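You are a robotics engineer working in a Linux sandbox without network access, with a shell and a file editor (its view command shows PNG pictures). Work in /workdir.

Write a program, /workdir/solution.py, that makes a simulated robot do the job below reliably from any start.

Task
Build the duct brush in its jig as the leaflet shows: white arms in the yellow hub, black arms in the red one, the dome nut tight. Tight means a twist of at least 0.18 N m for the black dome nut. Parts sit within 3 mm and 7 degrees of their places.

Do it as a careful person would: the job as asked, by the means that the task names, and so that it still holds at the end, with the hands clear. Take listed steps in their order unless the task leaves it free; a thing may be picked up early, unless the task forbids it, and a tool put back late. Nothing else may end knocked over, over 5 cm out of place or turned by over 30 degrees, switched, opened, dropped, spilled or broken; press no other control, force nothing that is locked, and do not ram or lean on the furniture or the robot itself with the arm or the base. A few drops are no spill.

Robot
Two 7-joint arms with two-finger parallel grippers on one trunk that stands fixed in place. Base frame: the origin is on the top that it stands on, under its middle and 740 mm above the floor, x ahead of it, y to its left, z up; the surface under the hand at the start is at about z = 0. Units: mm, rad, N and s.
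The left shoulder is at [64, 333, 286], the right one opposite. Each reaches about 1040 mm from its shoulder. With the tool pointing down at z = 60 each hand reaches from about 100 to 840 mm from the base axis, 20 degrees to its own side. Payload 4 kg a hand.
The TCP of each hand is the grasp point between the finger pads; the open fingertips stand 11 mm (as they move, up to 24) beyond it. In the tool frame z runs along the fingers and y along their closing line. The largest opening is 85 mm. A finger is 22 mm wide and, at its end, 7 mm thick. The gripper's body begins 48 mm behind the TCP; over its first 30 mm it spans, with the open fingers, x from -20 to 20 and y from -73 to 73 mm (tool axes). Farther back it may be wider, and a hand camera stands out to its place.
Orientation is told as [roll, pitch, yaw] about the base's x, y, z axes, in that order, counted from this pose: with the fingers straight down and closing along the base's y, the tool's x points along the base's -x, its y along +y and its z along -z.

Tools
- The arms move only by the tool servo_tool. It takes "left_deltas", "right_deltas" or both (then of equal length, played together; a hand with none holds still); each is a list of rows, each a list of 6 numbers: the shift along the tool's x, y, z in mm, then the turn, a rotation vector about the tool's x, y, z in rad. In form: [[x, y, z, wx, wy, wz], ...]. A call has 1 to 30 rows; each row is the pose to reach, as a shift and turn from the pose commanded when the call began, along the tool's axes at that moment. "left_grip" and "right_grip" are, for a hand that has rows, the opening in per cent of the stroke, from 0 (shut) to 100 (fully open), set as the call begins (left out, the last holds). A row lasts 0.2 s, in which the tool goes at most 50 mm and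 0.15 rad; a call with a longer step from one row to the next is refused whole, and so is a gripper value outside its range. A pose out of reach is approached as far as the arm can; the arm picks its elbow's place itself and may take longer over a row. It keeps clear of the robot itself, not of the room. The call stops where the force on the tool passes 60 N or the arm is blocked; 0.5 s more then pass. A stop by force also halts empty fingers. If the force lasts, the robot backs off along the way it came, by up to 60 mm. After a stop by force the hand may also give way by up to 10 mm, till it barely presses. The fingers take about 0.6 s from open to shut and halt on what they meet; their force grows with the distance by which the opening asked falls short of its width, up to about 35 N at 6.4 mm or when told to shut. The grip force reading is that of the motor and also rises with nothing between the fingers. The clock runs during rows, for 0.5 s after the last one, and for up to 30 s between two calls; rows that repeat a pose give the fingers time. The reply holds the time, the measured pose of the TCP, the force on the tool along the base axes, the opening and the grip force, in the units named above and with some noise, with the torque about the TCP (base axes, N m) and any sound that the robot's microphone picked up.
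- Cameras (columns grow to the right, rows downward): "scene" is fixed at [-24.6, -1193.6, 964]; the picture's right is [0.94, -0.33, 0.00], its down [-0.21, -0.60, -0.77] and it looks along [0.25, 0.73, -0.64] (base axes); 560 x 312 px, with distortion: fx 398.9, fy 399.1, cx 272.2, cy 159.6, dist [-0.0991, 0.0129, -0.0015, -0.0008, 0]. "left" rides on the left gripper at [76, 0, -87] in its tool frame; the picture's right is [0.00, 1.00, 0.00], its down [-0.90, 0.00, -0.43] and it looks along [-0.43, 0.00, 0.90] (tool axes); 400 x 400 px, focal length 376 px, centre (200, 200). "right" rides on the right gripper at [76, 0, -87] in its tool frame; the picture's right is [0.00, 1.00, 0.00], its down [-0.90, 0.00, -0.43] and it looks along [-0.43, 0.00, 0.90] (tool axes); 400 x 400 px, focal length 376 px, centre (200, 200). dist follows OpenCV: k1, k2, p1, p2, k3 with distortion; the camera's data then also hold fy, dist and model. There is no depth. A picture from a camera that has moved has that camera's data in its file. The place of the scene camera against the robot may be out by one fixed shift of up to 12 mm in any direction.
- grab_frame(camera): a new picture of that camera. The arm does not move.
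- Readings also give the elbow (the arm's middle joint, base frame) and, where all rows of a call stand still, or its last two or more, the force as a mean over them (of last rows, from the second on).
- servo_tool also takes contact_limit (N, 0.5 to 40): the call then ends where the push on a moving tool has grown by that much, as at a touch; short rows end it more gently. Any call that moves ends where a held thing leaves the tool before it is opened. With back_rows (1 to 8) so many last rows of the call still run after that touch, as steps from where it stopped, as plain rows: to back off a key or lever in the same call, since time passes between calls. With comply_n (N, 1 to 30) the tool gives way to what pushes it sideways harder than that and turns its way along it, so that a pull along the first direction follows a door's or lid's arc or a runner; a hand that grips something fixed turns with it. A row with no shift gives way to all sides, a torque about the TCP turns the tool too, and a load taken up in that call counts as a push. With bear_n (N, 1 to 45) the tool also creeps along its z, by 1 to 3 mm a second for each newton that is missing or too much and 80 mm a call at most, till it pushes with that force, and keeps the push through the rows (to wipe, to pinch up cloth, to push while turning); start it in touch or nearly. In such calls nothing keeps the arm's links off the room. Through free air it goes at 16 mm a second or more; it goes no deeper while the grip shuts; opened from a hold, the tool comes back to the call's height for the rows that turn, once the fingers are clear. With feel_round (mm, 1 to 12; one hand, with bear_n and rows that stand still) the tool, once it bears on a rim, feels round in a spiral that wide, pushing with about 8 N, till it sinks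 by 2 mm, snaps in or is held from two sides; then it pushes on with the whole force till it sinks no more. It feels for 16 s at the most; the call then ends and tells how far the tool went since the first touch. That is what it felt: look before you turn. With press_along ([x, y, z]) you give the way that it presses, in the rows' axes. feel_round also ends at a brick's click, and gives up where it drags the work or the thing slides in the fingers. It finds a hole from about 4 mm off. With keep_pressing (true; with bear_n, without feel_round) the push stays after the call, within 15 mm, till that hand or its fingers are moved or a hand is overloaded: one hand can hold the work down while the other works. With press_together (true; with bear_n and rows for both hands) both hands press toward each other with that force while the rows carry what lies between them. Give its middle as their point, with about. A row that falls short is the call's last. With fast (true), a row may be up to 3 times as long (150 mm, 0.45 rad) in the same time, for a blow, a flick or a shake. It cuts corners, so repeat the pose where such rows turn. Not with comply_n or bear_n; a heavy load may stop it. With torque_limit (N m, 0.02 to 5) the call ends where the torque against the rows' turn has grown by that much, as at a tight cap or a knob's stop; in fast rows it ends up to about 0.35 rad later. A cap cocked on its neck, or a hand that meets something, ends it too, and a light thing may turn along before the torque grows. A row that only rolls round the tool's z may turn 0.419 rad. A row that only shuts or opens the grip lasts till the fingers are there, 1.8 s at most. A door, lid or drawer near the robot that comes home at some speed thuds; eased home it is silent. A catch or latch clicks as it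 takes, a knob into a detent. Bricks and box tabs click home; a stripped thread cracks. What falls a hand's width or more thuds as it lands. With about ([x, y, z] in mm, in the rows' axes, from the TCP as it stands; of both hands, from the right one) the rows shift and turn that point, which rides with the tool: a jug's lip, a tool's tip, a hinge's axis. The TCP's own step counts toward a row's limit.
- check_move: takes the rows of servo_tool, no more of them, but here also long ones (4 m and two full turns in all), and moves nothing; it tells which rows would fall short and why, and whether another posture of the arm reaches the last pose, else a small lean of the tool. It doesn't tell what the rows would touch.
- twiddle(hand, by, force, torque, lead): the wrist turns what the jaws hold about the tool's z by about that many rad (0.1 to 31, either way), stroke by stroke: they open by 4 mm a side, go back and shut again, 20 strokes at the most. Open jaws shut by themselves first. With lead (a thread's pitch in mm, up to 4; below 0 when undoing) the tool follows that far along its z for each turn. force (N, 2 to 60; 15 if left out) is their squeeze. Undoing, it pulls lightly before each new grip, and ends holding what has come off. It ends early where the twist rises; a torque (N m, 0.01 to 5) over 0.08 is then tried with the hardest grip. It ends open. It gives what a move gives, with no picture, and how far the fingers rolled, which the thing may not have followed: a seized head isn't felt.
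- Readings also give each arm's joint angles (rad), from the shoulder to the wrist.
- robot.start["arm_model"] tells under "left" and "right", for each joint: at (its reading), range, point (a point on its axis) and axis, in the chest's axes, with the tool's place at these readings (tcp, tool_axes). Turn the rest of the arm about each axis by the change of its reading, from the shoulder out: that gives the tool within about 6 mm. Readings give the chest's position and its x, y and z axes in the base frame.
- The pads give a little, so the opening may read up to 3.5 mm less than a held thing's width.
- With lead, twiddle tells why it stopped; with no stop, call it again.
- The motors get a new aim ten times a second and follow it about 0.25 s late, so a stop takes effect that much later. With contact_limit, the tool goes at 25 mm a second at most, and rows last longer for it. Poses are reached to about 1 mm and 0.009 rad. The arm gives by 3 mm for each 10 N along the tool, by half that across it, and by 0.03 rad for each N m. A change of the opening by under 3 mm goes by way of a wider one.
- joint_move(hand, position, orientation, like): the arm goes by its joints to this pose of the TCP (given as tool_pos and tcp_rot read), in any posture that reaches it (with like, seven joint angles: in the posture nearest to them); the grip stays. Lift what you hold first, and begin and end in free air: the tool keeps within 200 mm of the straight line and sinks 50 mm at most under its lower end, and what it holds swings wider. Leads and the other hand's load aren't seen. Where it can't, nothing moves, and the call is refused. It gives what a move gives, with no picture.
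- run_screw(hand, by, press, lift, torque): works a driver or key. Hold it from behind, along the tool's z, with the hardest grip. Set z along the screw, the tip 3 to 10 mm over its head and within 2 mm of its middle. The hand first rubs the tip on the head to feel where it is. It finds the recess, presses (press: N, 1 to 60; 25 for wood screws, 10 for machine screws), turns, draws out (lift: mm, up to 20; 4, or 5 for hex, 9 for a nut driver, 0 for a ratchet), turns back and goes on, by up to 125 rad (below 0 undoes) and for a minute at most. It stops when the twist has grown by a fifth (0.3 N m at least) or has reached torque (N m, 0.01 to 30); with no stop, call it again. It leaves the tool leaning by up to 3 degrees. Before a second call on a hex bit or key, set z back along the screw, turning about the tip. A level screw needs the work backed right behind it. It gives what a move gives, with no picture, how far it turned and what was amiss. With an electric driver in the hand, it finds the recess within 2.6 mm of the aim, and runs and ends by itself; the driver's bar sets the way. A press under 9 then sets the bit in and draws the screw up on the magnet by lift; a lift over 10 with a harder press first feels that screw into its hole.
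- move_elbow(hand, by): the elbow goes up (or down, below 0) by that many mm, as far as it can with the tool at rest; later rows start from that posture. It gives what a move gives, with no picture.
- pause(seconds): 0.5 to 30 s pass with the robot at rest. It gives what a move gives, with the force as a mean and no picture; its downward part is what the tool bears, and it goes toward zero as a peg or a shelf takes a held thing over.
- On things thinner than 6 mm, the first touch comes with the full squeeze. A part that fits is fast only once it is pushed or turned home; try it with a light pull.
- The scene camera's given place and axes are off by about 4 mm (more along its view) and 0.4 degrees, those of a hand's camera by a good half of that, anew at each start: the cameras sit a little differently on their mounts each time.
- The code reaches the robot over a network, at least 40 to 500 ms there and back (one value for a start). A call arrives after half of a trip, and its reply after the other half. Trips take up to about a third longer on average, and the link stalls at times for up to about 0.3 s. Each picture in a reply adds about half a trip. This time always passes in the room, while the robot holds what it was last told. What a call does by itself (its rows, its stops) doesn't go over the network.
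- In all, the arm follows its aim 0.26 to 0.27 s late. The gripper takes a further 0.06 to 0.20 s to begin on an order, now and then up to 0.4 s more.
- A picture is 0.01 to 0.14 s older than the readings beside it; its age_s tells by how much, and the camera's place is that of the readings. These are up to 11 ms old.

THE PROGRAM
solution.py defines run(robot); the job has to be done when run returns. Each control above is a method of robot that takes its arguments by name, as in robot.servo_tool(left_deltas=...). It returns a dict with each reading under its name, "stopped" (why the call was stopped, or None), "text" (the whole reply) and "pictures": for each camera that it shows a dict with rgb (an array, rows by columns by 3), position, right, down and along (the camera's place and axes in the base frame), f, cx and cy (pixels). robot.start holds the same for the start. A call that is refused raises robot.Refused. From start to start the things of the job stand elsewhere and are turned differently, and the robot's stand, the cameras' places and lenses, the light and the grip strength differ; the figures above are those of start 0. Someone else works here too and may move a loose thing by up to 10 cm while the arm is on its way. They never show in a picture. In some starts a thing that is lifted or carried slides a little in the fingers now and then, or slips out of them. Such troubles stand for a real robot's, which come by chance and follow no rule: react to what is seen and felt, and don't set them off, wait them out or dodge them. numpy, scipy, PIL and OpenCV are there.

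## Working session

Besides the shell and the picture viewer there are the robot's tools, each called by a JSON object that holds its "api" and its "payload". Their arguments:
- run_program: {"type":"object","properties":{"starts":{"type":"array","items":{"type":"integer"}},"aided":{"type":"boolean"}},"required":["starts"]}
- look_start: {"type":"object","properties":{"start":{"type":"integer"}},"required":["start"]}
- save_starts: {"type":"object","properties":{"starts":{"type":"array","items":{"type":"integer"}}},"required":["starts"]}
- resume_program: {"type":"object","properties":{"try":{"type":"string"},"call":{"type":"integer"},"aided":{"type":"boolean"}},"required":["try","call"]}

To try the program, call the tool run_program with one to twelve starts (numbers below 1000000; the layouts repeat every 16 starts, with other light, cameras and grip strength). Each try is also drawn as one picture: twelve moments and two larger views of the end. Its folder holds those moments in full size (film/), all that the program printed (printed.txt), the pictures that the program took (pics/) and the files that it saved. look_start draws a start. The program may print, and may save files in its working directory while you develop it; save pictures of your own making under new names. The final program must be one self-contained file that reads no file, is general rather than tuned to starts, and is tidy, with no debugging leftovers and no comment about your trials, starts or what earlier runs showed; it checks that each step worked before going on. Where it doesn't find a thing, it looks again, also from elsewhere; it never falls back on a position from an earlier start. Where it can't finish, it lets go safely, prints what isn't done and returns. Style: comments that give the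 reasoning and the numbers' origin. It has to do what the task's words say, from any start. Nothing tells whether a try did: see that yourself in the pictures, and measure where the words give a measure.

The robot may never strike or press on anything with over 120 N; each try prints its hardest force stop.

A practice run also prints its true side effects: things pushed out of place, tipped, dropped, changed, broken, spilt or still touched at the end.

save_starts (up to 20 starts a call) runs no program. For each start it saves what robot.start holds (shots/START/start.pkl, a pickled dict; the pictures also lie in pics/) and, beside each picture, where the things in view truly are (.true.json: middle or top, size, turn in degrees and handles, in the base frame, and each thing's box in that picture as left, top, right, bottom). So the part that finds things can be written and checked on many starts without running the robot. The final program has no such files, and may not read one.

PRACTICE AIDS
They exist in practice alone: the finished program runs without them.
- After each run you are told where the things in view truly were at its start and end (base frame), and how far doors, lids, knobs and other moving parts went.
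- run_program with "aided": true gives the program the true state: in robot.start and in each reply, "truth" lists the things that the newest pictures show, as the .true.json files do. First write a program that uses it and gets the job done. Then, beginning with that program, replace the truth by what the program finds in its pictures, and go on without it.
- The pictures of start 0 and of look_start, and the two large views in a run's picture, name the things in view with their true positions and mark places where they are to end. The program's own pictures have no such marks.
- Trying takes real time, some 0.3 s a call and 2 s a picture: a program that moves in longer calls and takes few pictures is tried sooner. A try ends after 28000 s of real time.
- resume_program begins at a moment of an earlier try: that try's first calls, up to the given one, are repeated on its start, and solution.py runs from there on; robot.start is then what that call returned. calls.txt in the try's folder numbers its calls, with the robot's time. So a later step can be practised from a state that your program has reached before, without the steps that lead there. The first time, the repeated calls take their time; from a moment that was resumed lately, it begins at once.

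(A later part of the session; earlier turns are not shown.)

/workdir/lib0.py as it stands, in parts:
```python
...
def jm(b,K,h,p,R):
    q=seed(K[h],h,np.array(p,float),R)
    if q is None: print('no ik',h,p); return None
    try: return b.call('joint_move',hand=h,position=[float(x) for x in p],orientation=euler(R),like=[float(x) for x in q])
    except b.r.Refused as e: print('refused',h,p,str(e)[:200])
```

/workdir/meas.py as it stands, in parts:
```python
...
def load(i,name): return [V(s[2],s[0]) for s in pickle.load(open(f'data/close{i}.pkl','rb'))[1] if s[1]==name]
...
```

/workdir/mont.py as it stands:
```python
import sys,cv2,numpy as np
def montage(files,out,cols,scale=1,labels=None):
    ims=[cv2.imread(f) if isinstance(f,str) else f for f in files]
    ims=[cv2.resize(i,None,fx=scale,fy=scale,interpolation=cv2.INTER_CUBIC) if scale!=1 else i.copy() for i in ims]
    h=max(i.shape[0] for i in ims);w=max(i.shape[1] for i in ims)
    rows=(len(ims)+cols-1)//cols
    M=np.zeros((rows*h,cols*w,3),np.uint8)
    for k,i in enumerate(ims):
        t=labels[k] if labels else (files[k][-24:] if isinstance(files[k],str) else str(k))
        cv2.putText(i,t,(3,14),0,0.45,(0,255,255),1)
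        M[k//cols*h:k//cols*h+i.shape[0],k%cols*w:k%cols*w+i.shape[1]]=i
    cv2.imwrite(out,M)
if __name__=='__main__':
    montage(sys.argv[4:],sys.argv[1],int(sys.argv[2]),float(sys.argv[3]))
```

View /workdir/v/a.png

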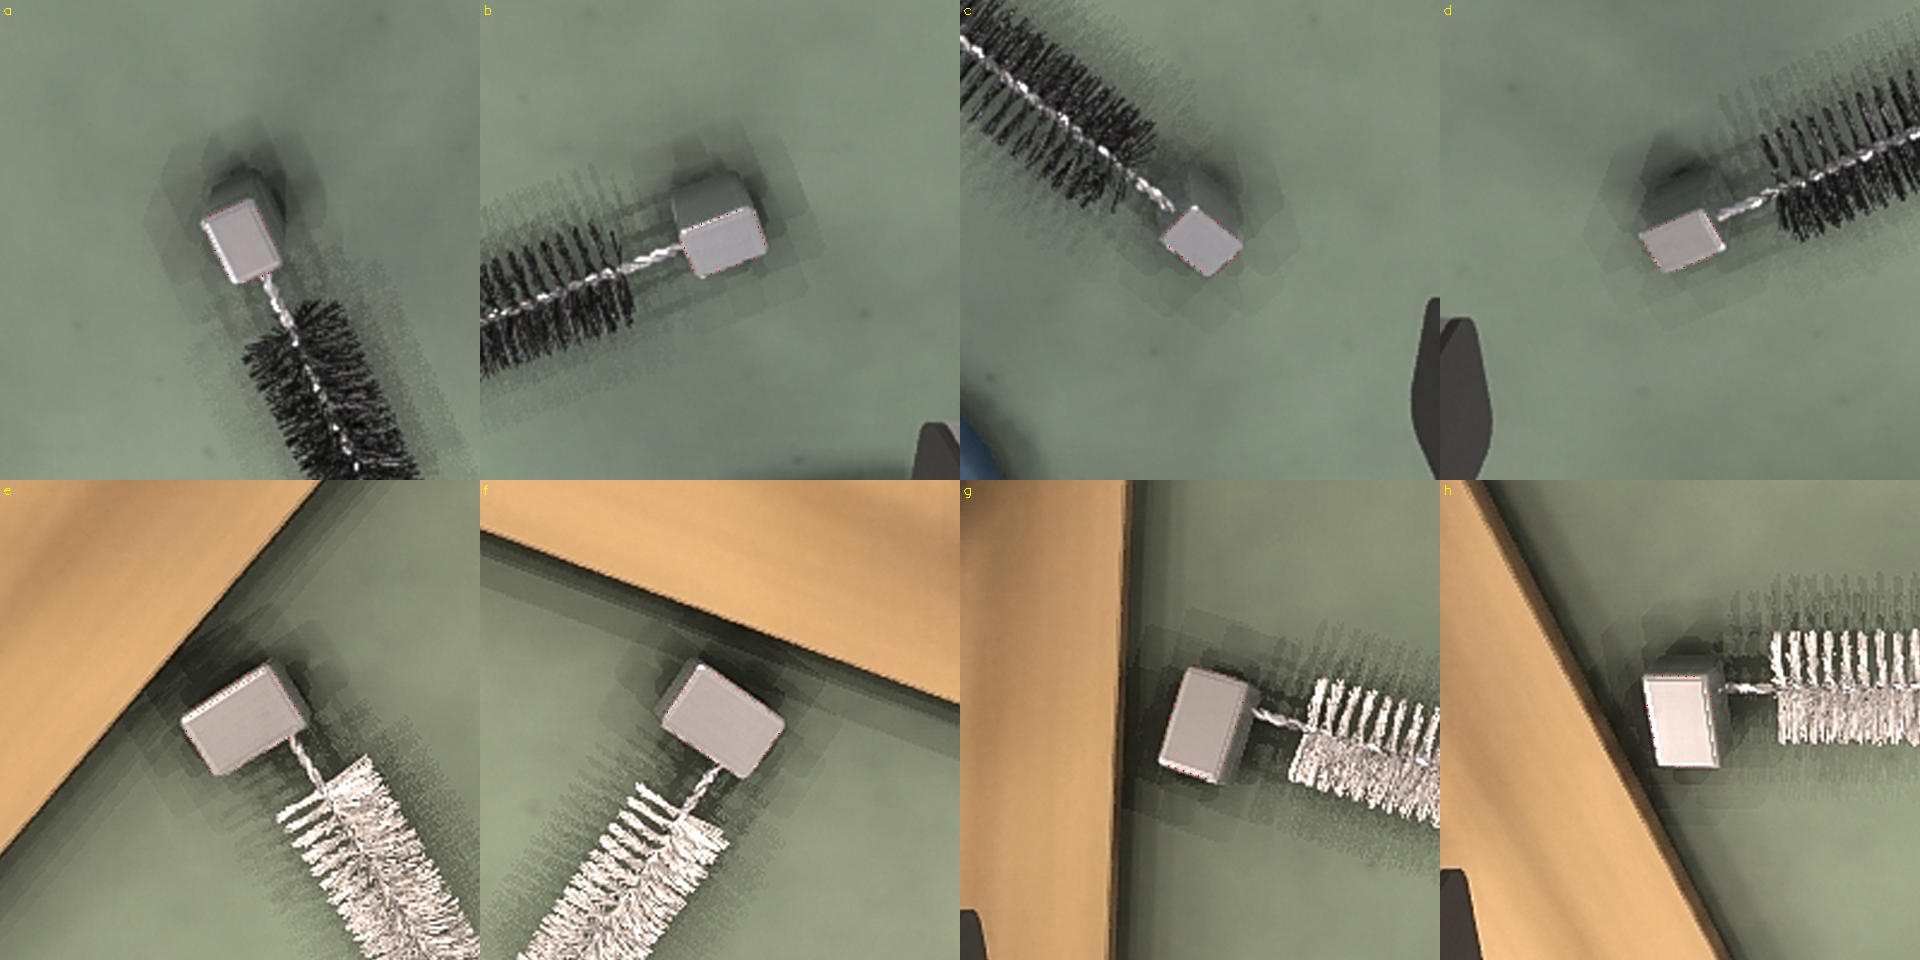

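```bash
cd /workdir; cat > v/t.py <<'E'
import pickle,numpy as np,json,glob
L,S,T=pickle.load(open('data/survey1.pkl','rb'))
for t in T[:3]: print(t)
print(len(T))
for i in range(16):
    L,S,T=pickle.load(open(f'data/survey{i}.pkl','rb'))
    print(i,[(t['name'][:12],{k:v for k,v in t.items() if 'tilt' in k or 'lean' in k}) for t in T if any(('tilt' in k or 'lean' in k) for k in t)][:8])
E
python v/t.py | cut -c1-420; ls runs/008*/ | head -30
```

```text
{'name': 'round jig', 'centre': [355.0, 24.0, 21.0], 'size': [130.0, 130.0, 42.0], 'yaw': -60.0, 'tilt': 0, 'foot_top_z': [0.0, 42.0]}
{'name': 'hexagon arbor', 'centre': [596.0, 284.0, 58.0], 'size': [32.0, 32.0, 115.0], 'yaw': 51.0, 'tilt': 0, 'foot_top_z': [0.0, 115.0]}
{'name': 'yellow hub', 'centre': [284.0, 393.0, 23.0], 'size': [97.0, 97.0, 28.0], 'yaw': -90.0, 'tilt': 0, 'foot_top_z': [9.0, 37.0]}
16
0 [('round jig', {'tilt': 0}), ('hexagon arbo', {'tilt': 0}), ('yellow hub', {'tilt': 0}), ('white brush ', {'tilt': 0}), ('white brush ', {'tilt': 0}), ('white brush ', {'tilt': 0}), ('white brush ', {'tilt': 90}), ('white brush ', {'tilt': 0})]
1 [('round jig', {'tilt': 0}), ('hexagon arbo', {'tilt': 0}), ('yellow hub', {'tilt': 0}), ('white brush ', {'tilt': 0}), ('white brush ', {'tilt': 0}), ('white brush ', {'tilt': 0}), ('white brush ', {'tilt': 11}), ('white brush ', {'tilt': 0})]
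2 [('round jig', {'tilt': 0}), ('hexagon arbo', {'tilt': 0}), ('yellow hub', {'tilt': 0}), ('white brush ', {'tilt': 0}), ('white brush ', {'tilt': 0}), ('white brush ', {'tilt': 0}), ('white brush ', {'tilt': 0}), ('white brush ', {'tilt': 0})]
3 [('round jig', {'tilt': 0}), ('hexagon arbo', {'tilt': 0}), ('yellow hub', {'tilt': 10}), ('white brush ', {'tilt': 0}), ('white brush ', {'tilt': 0}), ('white brush ', {'tilt': 0}), ('white brush ', {'tilt': 0}), ('white brush ', {'tilt': 6})]
4 [('round jig', {'tilt': 0}), ('hexagon arbo', {'tilt': 98}), ('yellow hub', {'tilt': 0}), ('white brush ', {'tilt': 0}), ('white brush ', {'tilt': 11}), ('white brush ', {'tilt': 0}), ('white brush ', {'tilt': 0}), ('white brush ', {'tilt': 0})]
5 [('round jig', {'tilt': 0}), ('hexagon arbo', {'tilt': 0}), ('yellow hub', {'tilt': 0}), ('white brush ', {'tilt': 0}), ('white brush ', {'tilt': 0}), ('white brush ', {'tilt': 0}), ('white brush ', {'tilt': 0}), ('white brush ', {'tilt': 0})]
6 [('round jig', {'tilt': 0}), ('hexagon arbo', {'tilt': 0}), ('yellow hub', {'tilt': 0}), ('white brush ', {'tilt': 0}), ('white brush ', {'tilt': 0}), ('white brush ', {'tilt': 0}), ('white brush ', {'tilt': 0}), ('white brush ', {'tilt': 0})]
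7 [('round jig', {'tilt': 0}), ('hexagon arbo', {'tilt': 0}), ('yellow hub', {'tilt': 7}), ('white brush ', {'tilt': 0}), ('white brush ', {'tilt': 0}), ('white brush ', {'tilt': 0}), ('white brush ', {'tilt': 11}), ('white brush ', {'tilt': 0})]
8 [('round jig', {'tilt': 0}), ('hexagon arbo', {'tilt': 0}), ('yellow hub', {'tilt': 0}), ('white brush ', {'tilt': 0}), ('white brush ', {'tilt': 0}), ('white brush ', {'tilt': 0}), ('white brush ', {'tilt': 0}), ('white brush ', {'tilt': 0})]
9 [('round jig', {'tilt': 0}), ('hexagon arbo', {'tilt': 0}), ('yellow hub', {'tilt': 5}), ('white brush ', {'tilt': 0}), ('white brush ', {'tilt': 0}), ('white brush ', {'tilt': 0}), ('white brush ', {'tilt': 90}), ('white brush ', {'tilt': 0})]
10 [('round jig', {'tilt': 0}), ('hexagon arbo', {'tilt': 0}), ('yellow hub', {'tilt': 9}), ('white brush ', {'tilt': 0}), ('white brush ', {'tilt': 0}), ('white brush ', {'tilt': 0}), ('white brush ', {'tilt': 0}), ('white brush ', {'tilt': 6})]
11 [('round jig', {'tilt': 0}), ('hexagon arbo', {'tilt': 0}), ('yellow hub', {'tilt': 0}), ('white brush ', {'tilt': 0}), ('white brush ', {'tilt': 0}), ('white brush ', {'tilt': 0}), ('white brush ', {'tilt': 0}), ('white brush ', {'tilt': 0})]
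12 [('round jig', {'tilt': 0}), ('hexagon arbo', {'tilt': 0}), ('yellow hub', {'tilt': 9}), ('white brush ', {'tilt': 0}), ('white brush ', {'tilt': 0}), ('white brush ', {'tilt': 0}), ('white brush ', {'tilt': 90}), ('white brush ', {'tilt': 0})]
13 [('round jig', {'tilt': 0}), ('hexagon arbo', {'tilt': 0}), ('yellow hub', {'tilt': 7}), ('white brush ', {'tilt': 0}), ('white brush ', {'tilt': 0}), ('white brush ', {'tilt': 10}), ('white brush ', {'tilt': 0}), ('white brush ', {'tilt': 0})]
14 [('round jig', {'tilt': 0}), ('hexagon arbo', {'tilt': 0}), ('yellow hub', {'tilt': 0}), ('white brush ', {'tilt': 5}), ('white brush ', {'tilt': 4}), ('white brush ', {'tilt': 0}), ('white brush ', {'tilt': 0}), ('white brush ', {'tilt': 0})]
15 [('round jig', {'tilt': 0}), ('hexagon arbo', {'tilt': 0}), ('yellow hub', {'tilt': 6}), ('white brush ', {'tilt': 10}), ('white brush ', {'tilt': 0}), ('white brush ', {'tilt': 0}), ('white brush ', {'tilt': 3}), ('white brush ', {'tilt': 0})]
runs/008_start1/:
calls.txt
close.pkl
film
film.png
pics
printed.txt
solution.py

runs/008_start4/:
calls.txt
close.pkl
film
film.png
pics
printed.txt
solution.py

runs/008_start6/:
calls.txt
close.pkl
film
film.png
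pics
printed.txt
solution.py
```

```bash
cd /workdir; cat > v/t.py <<'E'
import sys; sys.path.insert(0,'/workdir')
from meas import *
ims=[]
for i in (1,12):
    L,S,T=pickle.load(open(f'data/survey{i}.pkl','rb'))
    ims+=[s[1]['rgb'][:,:,::-1] for s in S]
    print([(s[0][0],np.round(s[1]['position']).tolist(),np.round(s[1]['down'],1).tolist()) for s in S][:8] if i==1 else '')
montage(ims,'v/a.png',4,1,[str(i) for i in range(16)])
E
python v/t.py
```

```text
[('l', [270.0, 174.0, 480.0], [-0.8, 0.6, -0.0]), ('l', [501.0, 175.0, 480.0], [-0.9, 0.3, -0.0]), ('l', [500.0, 440.0, 480.0], [-1.0, -0.2, -0.0]), ('l', [290.0, 439.0, 480.0], [-0.9, -0.4, 0.0]), ('r', [269.0, -94.0, 479.0], [-0.7, -0.7, 0.0]), ('r', [499.0, -95.0, 480.0], [-0.9, -0.5, -0.0]), ('r', [500.0, -360.0, 479.0], [-1.0, 0.1, 0.0]), ('r', [290.0, -358.0, 480.0], [-1.0, 0.1, -0.0])]
```

View /workdir/v/a.png

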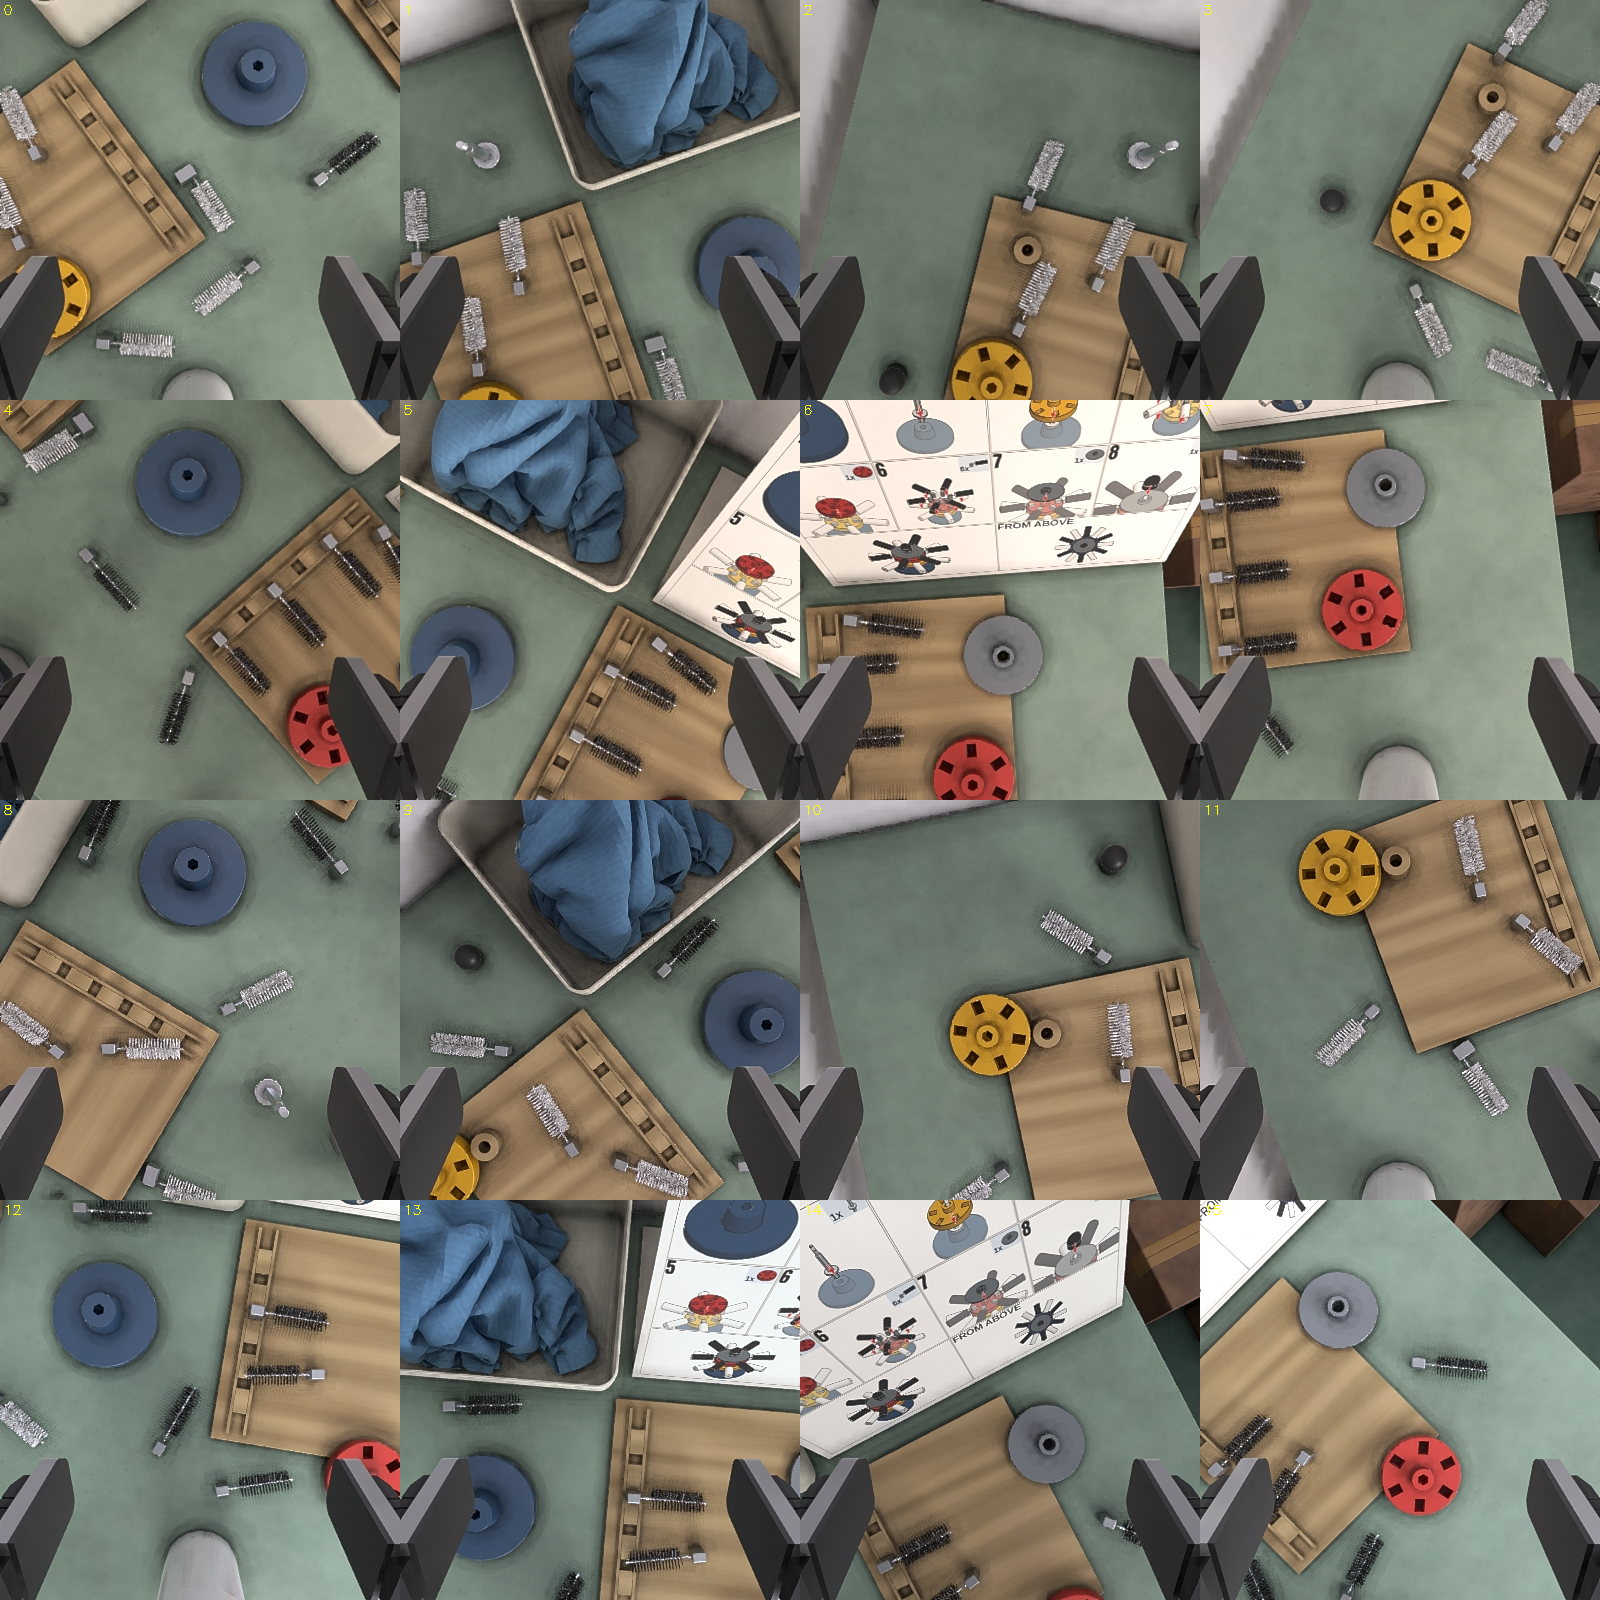

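```bash
cd /workdir; mkdir -p src; cat > src/p1.py <<'E'
"""Builds the duct brush in its jig.

Units are mm, rad and N; a pose is a 4 x 4 matrix in the robot's base frame.
"""
import cv2
import numpy as np
from scipy import ndimage
from scipy.optimize import least_squares
from scipy.spatial.transform import Rotation

PI = np.pi
UP = np.array([0., 0., 1.])


class Trouble(Exception):
    """A step did not work; the text says what was seen or felt."""


# ---------------------------------------------------------------- poses

def shift(x=0., y=0., z=0.):
    T = np.eye(4)
    T[:3, 3] = x, y, z
    return T


def turn(x=0., y=0., z=0.):
    """The pose that only turns, by this rotation vector."""
    T = np.eye(4)
    T[:3, :3] = cv2.Rodrigues(np.array([x, y, z], float))[0]
    return T


def inv(T):
    U = np.eye(4)
    U[:3, :3] = T[:3, :3].T
    U[:3, 3] = -T[:3, 3] @ T[:3, :3]
    return U


def apply(T, points):
    return np.asarray(points) @ T[:3, :3].T + T[:3, 3]


def rotvec(T):
    return Rotation.from_matrix(T[:3, :3]).as_rotvec()


def norm(v):
    return np.linalg.norm(v, axis=-1)


def wrap(angle, period=2 * PI):
    return (angle + period / 2) % period - period / 2


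def gap(A, B):
    """The distance and the angle between two poses."""
    return norm(A[:3, 3] - B[:3, 3]), norm(rotvec(inv(A) @ B))


def between(A, B, s):
    D = inv(A) @ B
    return A @ shift(*D[:3, 3] * s) @ turn(*rotvec(D) * s)


def heading(T):
    return np.arctan2(T[1, 0], T[0, 0])


def lean(T):
    """The angle between a pose's z and the upright."""
    return np.arccos(np.clip(T[2, 2], -1, 1))


# Fingers straight down; the tool's x, and with it the camera, points along -x.
DOWN = np.diag([-1., 1., -1., 1.])


# ---------------------------------------------------------------- arms

class Hand:
    """One arm with its gripper and camera.

    Its moves are planned for the posture with the elbow straight up (third joint
    at zero), in which the joint angles follow from the pose in closed form.
    """

    def __init__(self, link, name):
        self.link, self.name = link, name
        self.side = 1 if name == 'left' else -1
        start = link.robot.start
        model = start['arm_model'][name]
        points = np.array(model['point'])
        self.shoulder = points[1] @ np.array(start['chest axes']) + start['chest position']
        self.upper = norm(points[3] - points[1])
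        self.fore = norm(points[5] - points[3])
        self.reach = norm(np.array(model['tcp']) - points[5])
        self.range = np.array(model['range'])

    def read(self, what):
        return self.link.last[f'{self.name}_{what}']

    @property
    def pose(self):
        T = shift(*self.read('tool_pos'))
        T[:3, :3] = Rotation.from_euler('xyz', self.read('tcp_rot')).as_matrix()
        return T @ DOWN

    @property
    def width(self):
        return self.read('gripper_width')

    def joints(self, T):
        """The joint angles for a pose, or None where the wrist is out of reach."""
        d = T[:3, 3] - self.reach * T[:3, 2] - self.shoulder
        a, b, c = self.upper, self.fore, norm(d)
        if not a - b < c < a + b:
            return None
        azimuth = np.arctan2(d[1], d[0])
        bend = PI - np.arccos((a * a + b * b - c * c) / (2 * a * b))
        lift = np.arctan2(norm(d[:2]), d[2]) - np.arccos((a * a + c * c - b * b) / (2 * a * c))
        M = (turn(z=azimuth) @ turn(y=lift + bend))[:3, :3].T @ T[:3, :3] * [-1, -1, 1]
        return np.array([-self.side * azimuth, lift, 0, bend,
                         self.side * np.arctan2(M[1, 2], M[0, 2]), np.arccos(np.clip(M[2, 2], -1, 1)),
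                         self.side * np.arctan2(M[2, 1], -M[2, 0])])

    def chain(self, q):
        """The elbow, the wrist and the tool's pose at these joint angles."""
        elbow = shift(*self.shoulder) @ turn(z=-self.side * q[0]) @ turn(y=q[1]) @ shift(z=self.upper)
        wrist = elbow @ turn(y=q[3]) @ shift(z=self.fore)
        tool = wrist @ turn(z=self.side * q[4]) @ turn(y=q[5]) @ turn(z=self.side * q[6] + PI)
        return elbow[:3, 3], wrist[:3, 3], tool @ shift(z=self.reach)

    def slack(self, T):
        """How far (rad) a pose keeps from the joints' stops and from a stretched arm or wrist."""
        q = self.joints(T)
        if q is None:
            return -1.
        room = np.minimum(q - self.range[:, 0], self.range[:, 1] - q)
        room[[0, 4, 6]] -= 0.2      # these three take up the elbow's sideways wander
        return min(room.min(), q[3] - 0.3, q[5] - 0.25)

    def path(self, A, B):
        """Poses from A to B along which every joint turns evenly, so that none meets its stop."""
        a, b = self.joints(A), self.joints(B)
        n = int(np.abs(b - a).max() / 0.12) + 1
        return [self.chain(a + (b - a) * (i + 1) / n)[2] for i in range(n)]

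    def servo(self, poses, grip=None, **options):
        """One servo call with a row for each pose; grip is the opening in mm."""
        back = inv(self.pose)
        options[f'{self.name}_deltas'] = [[float(v) for v in (*(back @ T)[:3, 3], *rotvec(back @ T))] for T in poses]
        if grip is not None:
            options[f'{self.name}_grip'] = float(np.clip(grip / 0.85, 0, 100))
        return self.link.call('servo_tool', **options)

    def move(self, *poses, grip=None, step=45., **options):
        """Goes through the poses in straight lines, step mm a row; returns why it stopped, or None."""
        todo = list(poses)
        while todo:
            at = first = self.pose
            rows = []
            # A call ends before its turn nears half a circle, where rotation vectors jump.
            while todo and len(rows) < 30 and gap(first, at)[1] < 2.6:
                far, angle = gap(at, todo[0])
                n = int(max(far / step, angle / 0.135)) + 1
                at = between(at, todo[0], 1 / n)
                rows.append(at)
                if n == 1:
                    todo.pop(0)
            stopped = self.servo(rows, grip, **options)['stopped']
            if stopped:
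                return stopped
        return None

    def settle(self, T, within=0.15):
        """Takes out what a long move leaves over: rows count from the aim, not from the reading."""
        for _ in range(3):
            far, angle = gap(self.pose, T)
            if far < within and angle < 0.003:
                return
            self.move(T, T)

    def grip(self, opening):
        self.servo([self.pose], opening)


class Link:
    """The robot with its latest readings."""

    def __init__(self, robot):
        self.robot, self.last = robot, robot.start

    def call(self, tool, **arguments):
        self.last = getattr(self.robot, tool)(**arguments)
        return self.last
E
cat > v/t.py <<'E'
import sys,pickle; sys.path.insert(0,'/workdir/src')
from p1 import *
np.set_printoptions(precision=2,suppress=True,linewidth=200)
class R: pass
r=R(); r.start=pickle.load(open('shots/8/start.pkl','rb'))
L=Link(r)
for n in('left','right'):
    h=Hand(L,n);print(h.shoulder,h.upper,h.fore,h.reach)
L_,S,T=pickle.load(open('data/survey8.pkl','rb'))
for n,c,rd in S[::3]:
    L.last=rd;h=Hand(L,n);print(h.joints(h.pose),rd[n+'_joint angles'],gap(h.chain(h.joints(h.pose))[2],h.pose))
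for i in(2,8):
  for t in pickle.load(open(f'data/survey{i}.pkl','rb'))[2]:print(i,t['name'],t['centre'],t['yaw'],t['tilt'])
print([(t['name'],t['yaw']) for t in pickle.load(open(f'data/survey1.pkl','rb'))[2] if 'hub' in t['name']])
E
python v/t.py
```

```text
[ 59.53 335.28 285.8 ] 420.8200327931169 314.44722927702827 309.50006462034867
[  56.87 -334.42  285.8 ] 420.8791513011781 314.3545291545837 309.5002100160838
[ 0.9  -0.35  0.    2.03  0.01  1.01 -0.02] [0.827, -0.358, -0.028, 2.03, -0.024, 1.021, 0.037] (np.float64(6.355287432313019e-14), np.float64(2.744718592283533e-16))
[ 0.03 -0.63  0.    2.13  0.03  1.2  -0.07] [-0.051, -0.632, 0.005, 2.131, -0.005, 1.196, 0.017] (np.float64(8.038873388460929e-14), np.float64(1.2069152884991435e-16))
[-0.27 -0.03  0.    1.79  0.    0.94 -0.01] [-0.237, -0.037, 0.056, 1.796, -0.003, 0.935, 0.009] (np.float64(1.7053025658242404e-13), np.float64(2.0363885434888782e-16))
2 round jig [261.0, -118.0, 21.0] 98.0 0
2 hexagon arbor [579.0, 320.0, 58.0] -56.0 0
2 yellow hub [236.0, 38.0, 14.0] 94.0 0
2 white brush arm [263.0, 153.0, 24.0] 46.0 0
2 white brush arm [288.0, 283.0, 24.0] 145.0 0
2 white brush arm [441.0, -149.0, 15.0] 105.0 0
2 white brush arm [429.0, 70.0, 15.0] 22.0 0
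2 white brush arm [401.0, 190.0, 24.0] 42.0 0
2 white brush arm [569.0, 160.0, 15.0] -49.0 0
2 red hub [238.0, -415.0, 23.0] -178.0 0
2 black brush arm [256.0, -285.0, 24.0] -90.0 0
2 black brush arm [300.0, -285.0, 24.0] -90.0 0
2 black brush arm [188.0, -272.0, 15.0] -88.0 0
2 black brush arm [370.0, -256.0, 24.0] -82.0 0
2 black brush arm [422.0, -29.0, 15.0] 72.0 0
2 black brush arm [476.0, -285.0, 24.0] -90.0 0
2 grey cover disc [435.0, -458.0, 18.0] 149.0 0
8 round jig [424.0, -109.0, 21.0] 168.0 0
8 hexagon arbor [216.0, 176.0, 58.0] -153.0 0
8 yellow hub [318.0, 320.0, 23.0] 113.0 0
8 white brush arm [158.0, 265.0, 15.0] 140.0 0
8 white brush arm [456.0, 397.0, 15.0] 141.0 0
8 white brush arm [208.0, 58.0, 15.0] 127.0 0
8 white brush arm [555.0, 304.0, 15.0] 14.0 0
8 white brush arm [353.0, 211.0, 24.0] 2.0 0
8 white brush arm [351.0, 137.0, 24.0] -56.0 0
8 red hub [314.0, -405.0, 23.0] 89.0 0
8 black brush arm [321.0, -259.0, 24.0] 169.0 0
8 black brush arm [286.0, -199.0, 15.0] -6.0 0
8 black brush arm [239.0, -97.0, 15.0] 124.0 0
8 black brush arm [204.0, -403.0, 15.0] -91.0 0
8 black brush arm [287.0, -512.0, 15.0] -153.0 0
8 black brush arm [476.0, -285.0, 24.0] -90.0 0
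[('yellow hub', -90.0), ('red hub', -90.0)]
```

```bash
cd /workdir; cat > xp.py <<'E'
import sys,pickle,time; sys.path.insert(0,'/workdir/src')
from p1 import *
np.set_printoptions(precision=2,suppress=True,linewidth=200)
D=np.radians
def layout(st):
    best=[]
    for i in range(16):
        s=pickle.load(open(f'/workdir/shots/{i}/start.pkl','rb'))
        best.append(norm(np.subtract(s['left_tool_pos'],st['left_tool_pos']))+norm(np.subtract(s['right_tool_pos'],st['right_tool_pos'])))
    return int(np.argmin(best))
def tpose(t):
    T=shift(*t['centre'])@turn(z=D(t['yaw']))@shift(z=-t['size'][2]/2)
    return T@shift(x=-40) if 'arm' in t['name'] else T
def say(tag,h):
    r=h.link.last; print(f"[{r['time']:.0f}]",tag,h.pose[:3,3],'yaw %.1f'%np.degrees(heading(h.pose)),'F',np.array(h.read('ft_force')),'M',np.array(h.read('ft_torque')),'w',h.width,r['stopped'] or '')
def travel(h,T,grip=None,Z=230):
    A=h.pose;A1=shift(z=max(0,Z-A[2,3]))@A;B1=shift(z=max(0,Z-T[2,3]))@T
    s=h.move(A1,*h.path(A1,B1),T,grip=grip)
    if s:say('TRAVEL',h)
def parkpose(h):
    return shift(200,h.side*430,300)@turn(z=h.side*.6+PI)@DOWN
def reset(h):
    T=parkpose(h);q=h.joints(T)
    h.link.call('joint_move',hand=h.name,position=T[:3,3].tolist(),orientation=Rotation.from_matrix((T@DOWN)[:3,:3]).as_euler('xyz').tolist(),like=q.tolist())
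def best(h,L): return max(L,key=lambda T:min(h.slack(T),.5)-.01*abs(h.joints(T)[6]))
def pick(h,T,w):
    travel(h,shift(z=60)@T,grip=w);h.move(shift(z=3)@T,step=20);h.settle(T);say('at',h);h.grip(0);say('shut',h);G=h.pose
    h.move(shift(z=30)@T,step=10);say('up',h);return G
def truth(h,name=None):
    r=h.link.robot.grab_frame(camera=h.name)
    for t in r.get('truth',[]):
        if name and any(n in t['name'] for n in name.split()):print('   T',t['name'],t['centre'],t['yaw'],t['tilt'])
    return r
def insert(h,T,depth,F=8):
    travel(h,shift(z=depth+25)@T);h.move(shift(z=depth+5)@T,step=10);h.settle(shift(z=depth+3)@T);truth(h)
    h.move(shift(z=-2)@T,step=2,contact_limit=5);say('touch %.1f'%(h.pose[2,3]-T[2,3]),h)
    if h.pose[2,3]-T[2,3]>2.5:
        h.servo([h.pose]*3,bear_n=F,feel_round=4);say('feel %.1f'%(h.pose[2,3]-T[2,3]),h);print(h.link.last['text'][:500])
    return h.pose[2,3]-T[2,3]
def leave(h,w):
    h.grip(w);say('open',h);h.move(shift(z=90)@h.pose,step=20)
E
cat > solution.py <<'E'
import sys; sys.path.insert(0,'/workdir')
from xp import *
def run(robot):
    L=Link(robot);H={n:Hand(L,n) for n in('left','right')};l,r=H['left'],H['right']
    TT=pickle.load(open(f'/workdir/data/survey{layout(robot.start)}.pkl','rb'))[2]
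    get=lambda n:[tpose(t) for t in TT if n in t['name'] and t['tilt']==0]
    reset(l);reset(r)
    J=get('jig')[0];A=get('arbor')[0]
    G=pick(l,best(l,[A@shift(z=82)@turn(z=k*PI/3+PI/6)@DOWN for k in range(6)]),40);truth(l,'arbor')
    T=best(l,[J@shift(z=20+82)@turn(z=k*PI/3+PI/6)@DOWN for k in range(6)])
    d=insert(l,T,22);truth(l,'arbor jig')
    if d>3:
        for a in(.1,-.2):
            l.servo([l.pose@turn(z=a*(i+1)/10) for i in range(10)],bear_n=6);say('twist',l)
            if l.pose[2,3]-T[2,3]<3:break
    leave(l,40);truth(l,'arbor jig')
    Y=get('yellow')[0]
    pick(l,best(l,[Y@shift(z=42.5)@turn(z=k*PI/3)@DOWN for k in range(6)]),50);truth(l,'yellow')
    T=best(l,[J@shift(z=47+42.5)@turn(z=k*PI/3)@DOWN for k in range(6)])
    travel(l,shift(z=110)@T);l.settle(shift(z=92)@T);truth(l,'yellow')
    l.move(shift(z=-2)@T,step=3,contact_limit=6);say('touch %.1f'%(l.pose[2,3]-T[2,3]),l);truth(l,'yellow arbor jig')
    if l.pose[2,3]-T[2,3]>3:
        l.servo([l.pose]*20,bear_n=8,comply_n=2);say('bear %.1f'%(l.pose[2,3]-T[2,3]),l)
    leave(l,50);truth(l,'yellow arbor jig')
    for k,W in enumerate(sorted(get('white'),key=lambda W:abs(W[0,3]-380))[:3]):
        g=[shift(z=38)@turn(z=a)@DOWN for a in(0,PI)]
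        P=J@turn(z=k*PI/3)@shift(36,0,51)
        g=max(g,key=lambda g:min(l.slack(W@g),l.slack(P@g)))
        pick(l,W@g,36);truth(l)
        insert(l,P@g,12);leave(l,30);truth(l,'white yellow jig')
E
```

```text
(no output)
```

{"api": "run_program", "payload": {"starts": [8], "aided": true}}

```text
start 8: the program ran to its end; ended at 214 s after 101 calls; force stops 0; side effects: none; picture: runs/009_start8/film.png
truly, at the start (base frame, mm): round jig middle [424.0, -109.0, 21.0], turned 168.0 degrees; hexagon arbor middle [216.0, 176.0, 58.0], turned -153.0 degrees; yellow hub middle [318.0, 320.0, 23.0], turned 113.0 degrees; white brush arm middle [158.0, 265.0, 15.0], turned 140.0 degrees; white brush arm middle [456.0, 397.0, 15.0], turned 141.0 degrees; white brush arm middle [208.0, 58.0, 15.0], turned 127.0 degrees; white brush arm middle [555.0, 304.0, 15.0], turned 14.0 degrees; white brush arm middle [353.0, 211.0, 24.0], turned 2.0 degrees; white brush arm middle [351.0, 137.0, 24.0], turned -56.0 degrees; red hub middle [314.0, -405.0, 23.0], turned 89.0 degrees; black brush arm middle [321.0, -259.0, 24.0], turned 169.0 degrees; black brush arm middle [286.0, -199.0, 15.0], turned -6.0 degrees; black brush arm middle [239.0, -97.0, 15.0], turned 124.0 degrees; black brush arm middle [204.0, -403.0, 15.0], turned -91.0 degrees; black brush arm middle [287.0, -512.0, 15.0], turned -153.0 degrees; black brush arm middle [476.0, -285.0, 24.0], turned -90.0 degrees
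truly, at the end (base frame, mm): round jig middle [424.0, -109.0, 21.0], turned 168.0 degrees; hexagon arbor middle [424.0, -109.0, 77.0], turned -132.0 degrees; yellow hub middle [424.0, -109.0, 61.0], turned 47.0 degrees; white brush arm middle [158.0, 265.0, 15.0], turned 140.0 degrees; white brush arm middle [446.0, -181.0, 66.0], turned -72.0 degrees; white brush arm middle [208.0, 58.0, 15.0], turned 127.0 degrees; white brush arm middle [372.0, -164.0, 66.0], turned -133.0 degrees; white brush arm middle [350.0, -92.0, 66.0], turned 167.0 degrees; red hub middle [314.0, -405.0, 23.0], turned 89.0 degrees; black brush arm middle [321.0, -259.0, 24.0], turned 169.0 degrees; black brush arm middle [286.0, -199.0, 15.0], turned -6.0 degrees; black brush arm middle [239.0, -97.0, 15.0], turned 124.0 degrees; black brush arm middle [204.0, -403.0, 15.0], turned -91.0 degrees; black brush arm middle [287.0, -512.0, 15.0], turned -153.0 degrees; black brush arm middle [476.0, -285.0, 24.0], turned -90.0 degrees; grey cover disc middle [426.0, -413.0, 18.0], turned -90.0 degrees
0.04 -0.02] w 36.2 
[143] shut [312.7 209.7  46.3] yaw -177.9 F [-0.2  0.5  1. ] M [ 0.   -0.01 -0.02] w 11.6 
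[145] up [313.7 210.   76.8] yaw -177.9 F [-1.2  0.6 -0.4] M [ 0.   -0.01  0.03] w 11.6 
[164] touch -0.1 [ 400.4 -136.6   88.9] yaw 48.1 F [-0.6  0.2  3. ] M [-0.03  0.03  0.02] w 11.6 
[165] open [ 400.2 -136.6   87.2] yaw 48.3 F [-0.3 -0.3 -0.3] M [0.04 0.01 0.01] w 30.1 
   T round jig [424.0, -109.0, 21.0] 168.0 0
   T yellow hub [424.0, -109.0, 61.0] 49.0 0
   T white brush arm [158.0, 265.0, 15.0] 140.0 0
   T white brush arm [456.0, 397.0, 15.0] 141.0 0
   T white brush arm [208.0, 58.0, 15.0] 127.0 0
   T white brush arm [555.0, 304.0, 15.0] 14.0 0
   T white brush arm [374.0, -166.0, 66.0] -132.0 0
   T white brush arm [350.0, -94.0, 66.0] 169.0 0
[178] at [487.2 370.8  37.7] yaw 141.1 F [-0.7 -0.2  0.9] M [0.   0.03 0.  ] w 36.2 
[180] shut [487.2 370.7  37.8] yaw 141.1 F [-0.5  0.4  0.5] M [-0.03 -0.02  0.01] w 12.2 
[181] up [487.6 371.1  68. ] yaw 141.1 F [-0.9  0.  -0.2] M [-0.05  0.01  0.  ] w 12.2 
[202] touch 11.1 [ 435.7 -144.   100.1] yaw -72.1 F [ 0.4  0.  -0.1] M [-0.03 -0.01  0.  ] w 12.2 stopped in row 6 (left hand): the force on the tool changed by as much as was asked; the commanded pose now lies on the row's line, as far along as the tool got
[210] feel -0.1 [ 433.8 -142.    88.9] yaw -72.1 F [0.1 0.1 0.4] M [-0.01 -0.01 -0.02] w 12.2 stopped in row 3 (left hand): it sank and bears again, or is held from two sides; the commanded pose is now the measured one
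time: 210.4
left_tool_pos: [433.8, -142.0, 88.9]
left_tcp_rot: [-0.007, 0.023, 1.883]
left_ft_force: [0.1, 0.1, 0.4]
left_mean force: [-0.76, 1.28, 6.43]
left_ft_torque: [-0.01, -0.01, -0.02]
left_gripper_width: 12.2
left_grasp_force: 23.8
left_joint angles: [0.644, 0.946, -0.541, 1.208, 0.492, 1.089, 0.045]
left_elbow: [334.9, 129.0, 536.7]
right_tool_pos: [200.4, -429.9, 300.3]
right_tcp_rot: [0.002, 0.0, 2.538]
right_ft_force: [-0.6, 0.1, 0.9]
right_mean force: [0.03, -0.03, -0.07]
right_ft_t
[212] open [ 433.7 -141.9   88.8] yaw -72.1 F [-0.7 -0.3 -0.1] M [0.05 0.   0.  ] w 30.1 
   T round jig [424.0, -109.0, 21.0] 168.0 0
   T yellow hub [424.0, -109.0, 61.0] 47.0 0
   T white brush arm [158.0, 265.0, 15.0] 140.0 0
   T white brush arm [446.0, -181.0, 66.0] -72.0 0
   T white brush arm [208.0, 58.0, 15.0] 127.0 0
   T white brush arm [555.0, 304.0, 15.0] 14.0 0
   T white brush arm [372.0, -164.0, 66.0] -133.0 0
   T white brush arm [350.0, -92.0, 66.0] 167.0 0
```

```bash
cd /workdir; grep -v "T white\|T black\|^left_\|^right_" runs/009_start8/printed.txt | cut -c1-170 | head -50; ls runs/009_start8/pics
```

```text
[29] at [216.5 174.9  81.8] yaw -63.0 F [-0.2 -0.1  0.2] M [ 0.   -0.02 -0.01] w 40.6 
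[30] shut [216.6 174.8  81.9] yaw -63.0 F [ 0.7 -0.6 -0.7] M [ 0.   -0.01  0.01] w 12.0 
[32] up [215.7 176.6 112.2] yaw -63.0 F [ 0.   1.1 -2.4] M [-0.03  0.02  0.03] w 12.0 
   T hexagon arbor [216.0, 177.0, 88.0] -153.0 0
[45] touch 5.0 [ 423.7 -108.5  107. ] yaw -42.0 F [ 1.  -2.3 -3.6] M [-0.13  0.    0.  ] w 12.0 stopped in row 13 (left hand): the force on the tool changed by as much as
[48] feel -1.1 [ 424.5 -109.7  100.9] yaw -41.9 F [-0.2 -0.7  1.2] M [-0.04  0.01  0.  ] w 12.0 stopped in row 3 (left hand): it sank and bears again, or is held from two
time: 47.6
   T round jig [424.0, -109.0, 21.0] 168.0 0
   T hexagon arbor [424.0, -109.0, 77.0] -132.0 0
[50] open [ 424.5 -109.7  100.8] yaw -41.9 F [-1.   0.4  0.3] M [0.   0.04 0.  ] w 40.5 
   T round jig [424.0, -109.0, 21.0] 168.0 0
   T hexagon arbor [424.0, -109.0, 77.0] -132.0 0
[62] at [318.3 319.8  50.9] yaw -7.0 F [ 0.1 -0.1 -0.6] M [ 0.03  0.01 -0.02] w 50.3 
[64] shut [318.3 319.8  50.9] yaw -7.0 F [-0.5 -0.2 -0.1] M [-0.09  0.03  0.01] w 27.7 
[66] up [316.9 320.7  81.4] yaw -7.1 F [-0.2  0.  -1.4] M [-0.01  0.    0.01] w 27.7 
   T yellow hub [317.0, 321.0, 54.0] 113.0 0
   T yellow hub [425.0, -108.0, 153.0] 48.0 0
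[84] touch -0.4 [ 424.4 -109.1   89.1] yaw -71.7 F [-3.1 -0.8  3.4] M [-0.02  0.02 -0.03] w 27.7 
   T round jig [424.0, -109.0, 21.0] 168.0 0
   T hexagon arbor [424.0, -109.0, 77.0] -131.0 0
   T yellow hub [424.0, -109.0, 61.0] 49.0 0
[87] open [ 424.4 -109.1   89. ] yaw -71.7 F [ 0.  -0.4 -0.7] M [-0.02  0.01 -0.04] w 50.1 
   T round jig [424.0, -109.0, 21.0] 168.0 0
   T hexagon arbor [424.0, -109.0, 77.0] -131.0 0
   T yellow hub [424.0, -109.0, 61.0] 49.0 0
[102] at [328.9 170.4  45.8] yaw 124.1 F [ 0.1 -0.7 -0.3] M [-0.02 -0.01  0.02] w 36.1 
[104] shut [328.8 170.4  45.7] yaw 124.1 F [-0.9 -0.4 -0.2] M [ 0.01 -0.04 -0.03] w 12.0 
[106] up [329.5 170.4  77.6] yaw 124.1 F [ 0.   0.  -0.6] M [-0.01 -0.02  0.03] w 12.0 
[124] touch 0.4 [ 388.3 -101.4   89.4] yaw -12.1 F [-0.1 -1.6  1.8] M [0.   0.01 0.02] w 12.0 
[125] open [ 388.3 -101.2   87.5] yaw -12.1 F [-0.4  0.3 -0.2] M [-0.01  0.02 -0.01] w 30.2 
   T round jig [424.0, -109.0, 21.0] 168.0 0
   T yellow hub [424.0, -109.0, 61.0] 48.0 0
[142] at [312.7 209.6  46.3] yaw -177.9 F [ 0.  -0.5  0. ] M [ 0.01 -0.04 -0.02] w 36.2 
[143] shut [312.7 209.7  46.3] yaw -177.9 F [-0.2  0.5  1. ] M [ 0.   -0.01 -0.02] w 11.6 
[145] up [313.7 210.   76.8] yaw -177.9 F [-1.2  0.6 -0.4] M [ 0.   -0.01  0.03] w 11.6 
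[164] touch -0.1 [ 400.4 -136.6   88.9] yaw 48.1 F [-0.6  0.2  3. ] M [-0.03  0.03  0.02] w 11.6 
[165] open [ 400.2 -136.6   87.2] yaw 48.3 F [-0.3 -0.3 -0.3] M [0.04 0.01 0.01] w 30.1 
   T round jig [424.0, -109.0, 21.0] 168.0 0
   T yellow hub [424.0, -109.0, 61.0] 49.0 0
[178] at [487.2 370.8  37.7] yaw 141.1 F [-0.7 -0.2  0.9] M [0.   0.03 0.  ] w 36.2 
[180] shut [487.2 370.7  37.8] yaw 141.1 F [-0.5  0.4  0.5] M [-0.03 -0.02  0.01] w 12.2 
[181] up [487.6 371.1  68. ] yaw 141.1 F [-0.9  0.  -0.2] M [-0.05  0.01  0.  ] w 12.2 
[202] touch 11.1 [ 435.7 -144.   100.1] yaw -72.1 F [ 0.4  0.  -0.1] M [-0.03 -0.01  0.  ] w 12.2 stopped in row 6 (left hand): the force on the tool changed by as much a
[210] feel -0.1 [ 433.8 -142.    88.9] yaw -72.1 F [0.1 0.1 0.4] M [-0.01 -0.01 -0.02] w 12.2 stopped in row 3 (left hand): it sank and bears again, or is held from two s
time: 210.4
[212] open [ 433.7 -141.9   88.8] yaw -72.1 F [-0.7 -0.3 -0.1] M [0.05 0.   0.  ] w 30.1 
   T round jig [424.0, -109.0, 21.0] 168.0 0
   T yellow hub [424.0, -109.0, 61.0] 47.0 0
000_left.json
000_left.png
000_right.json
000_right.png
000_scene.json
000_scene.png
014_left.json
014_left.png
022_left.json
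022_left.png
026_left.json
026_left.png
029_left.json
029_left.png
039_left.json
039_left.png
045_left.json
045_left.png
049_left.json
049_left.png
053_left.json
053_left.png
065_left.json
065_left.png
074_left.json
074_left.png
079_left.json
079_left.png
090_left.json
090_left.png
099_left.json
099_left.png
103_left.json
103_left.png
112_left.json
112_left.png
121_left.json
121_left.png
127_left.json
127_left.png
```

```bash
cd /workdir; sed -n 1,24p runs/009_start8/calls.txt | cut -c1-260; P=runs/009_start8/pics; python mont.py v/a.png 4 1 $P/014_left.png $P/022_left.png $P/029_left.png $P/039_left.png $P/045_left.png $P/053_left.png $P/065_left.png $P/074_left.png $P/090_left.png $P/099_left.png $P/121_left.png $P/127_left.png
```

```text
1 8.3 s joint_move
2 16.5 s joint_move
3 23.4 s servo_tool
4 24.8 s servo_tool
5 26.0 s servo_tool
6 27.3 s servo_tool
7 28.6 s servo_tool
8 30.0 s servo_tool
9 31.6 s servo_tool
10 32.0 s grab_frame
11 36.0 s servo_tool
12 37.4 s servo_tool
13 38.6 s servo_tool
14 39.8 s servo_tool
15 41.0 s servo_tool
16 41.4 s grab_frame
17 45.0 s servo_tool
18 47.6 s servo_tool
19 47.9 s grab_frame
20 49.5 s servo_tool
21 51.3 s servo_tool
22 51.6 s grab_frame
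23 57.0 s servo_tool
24 58.4 s servo_tool
```

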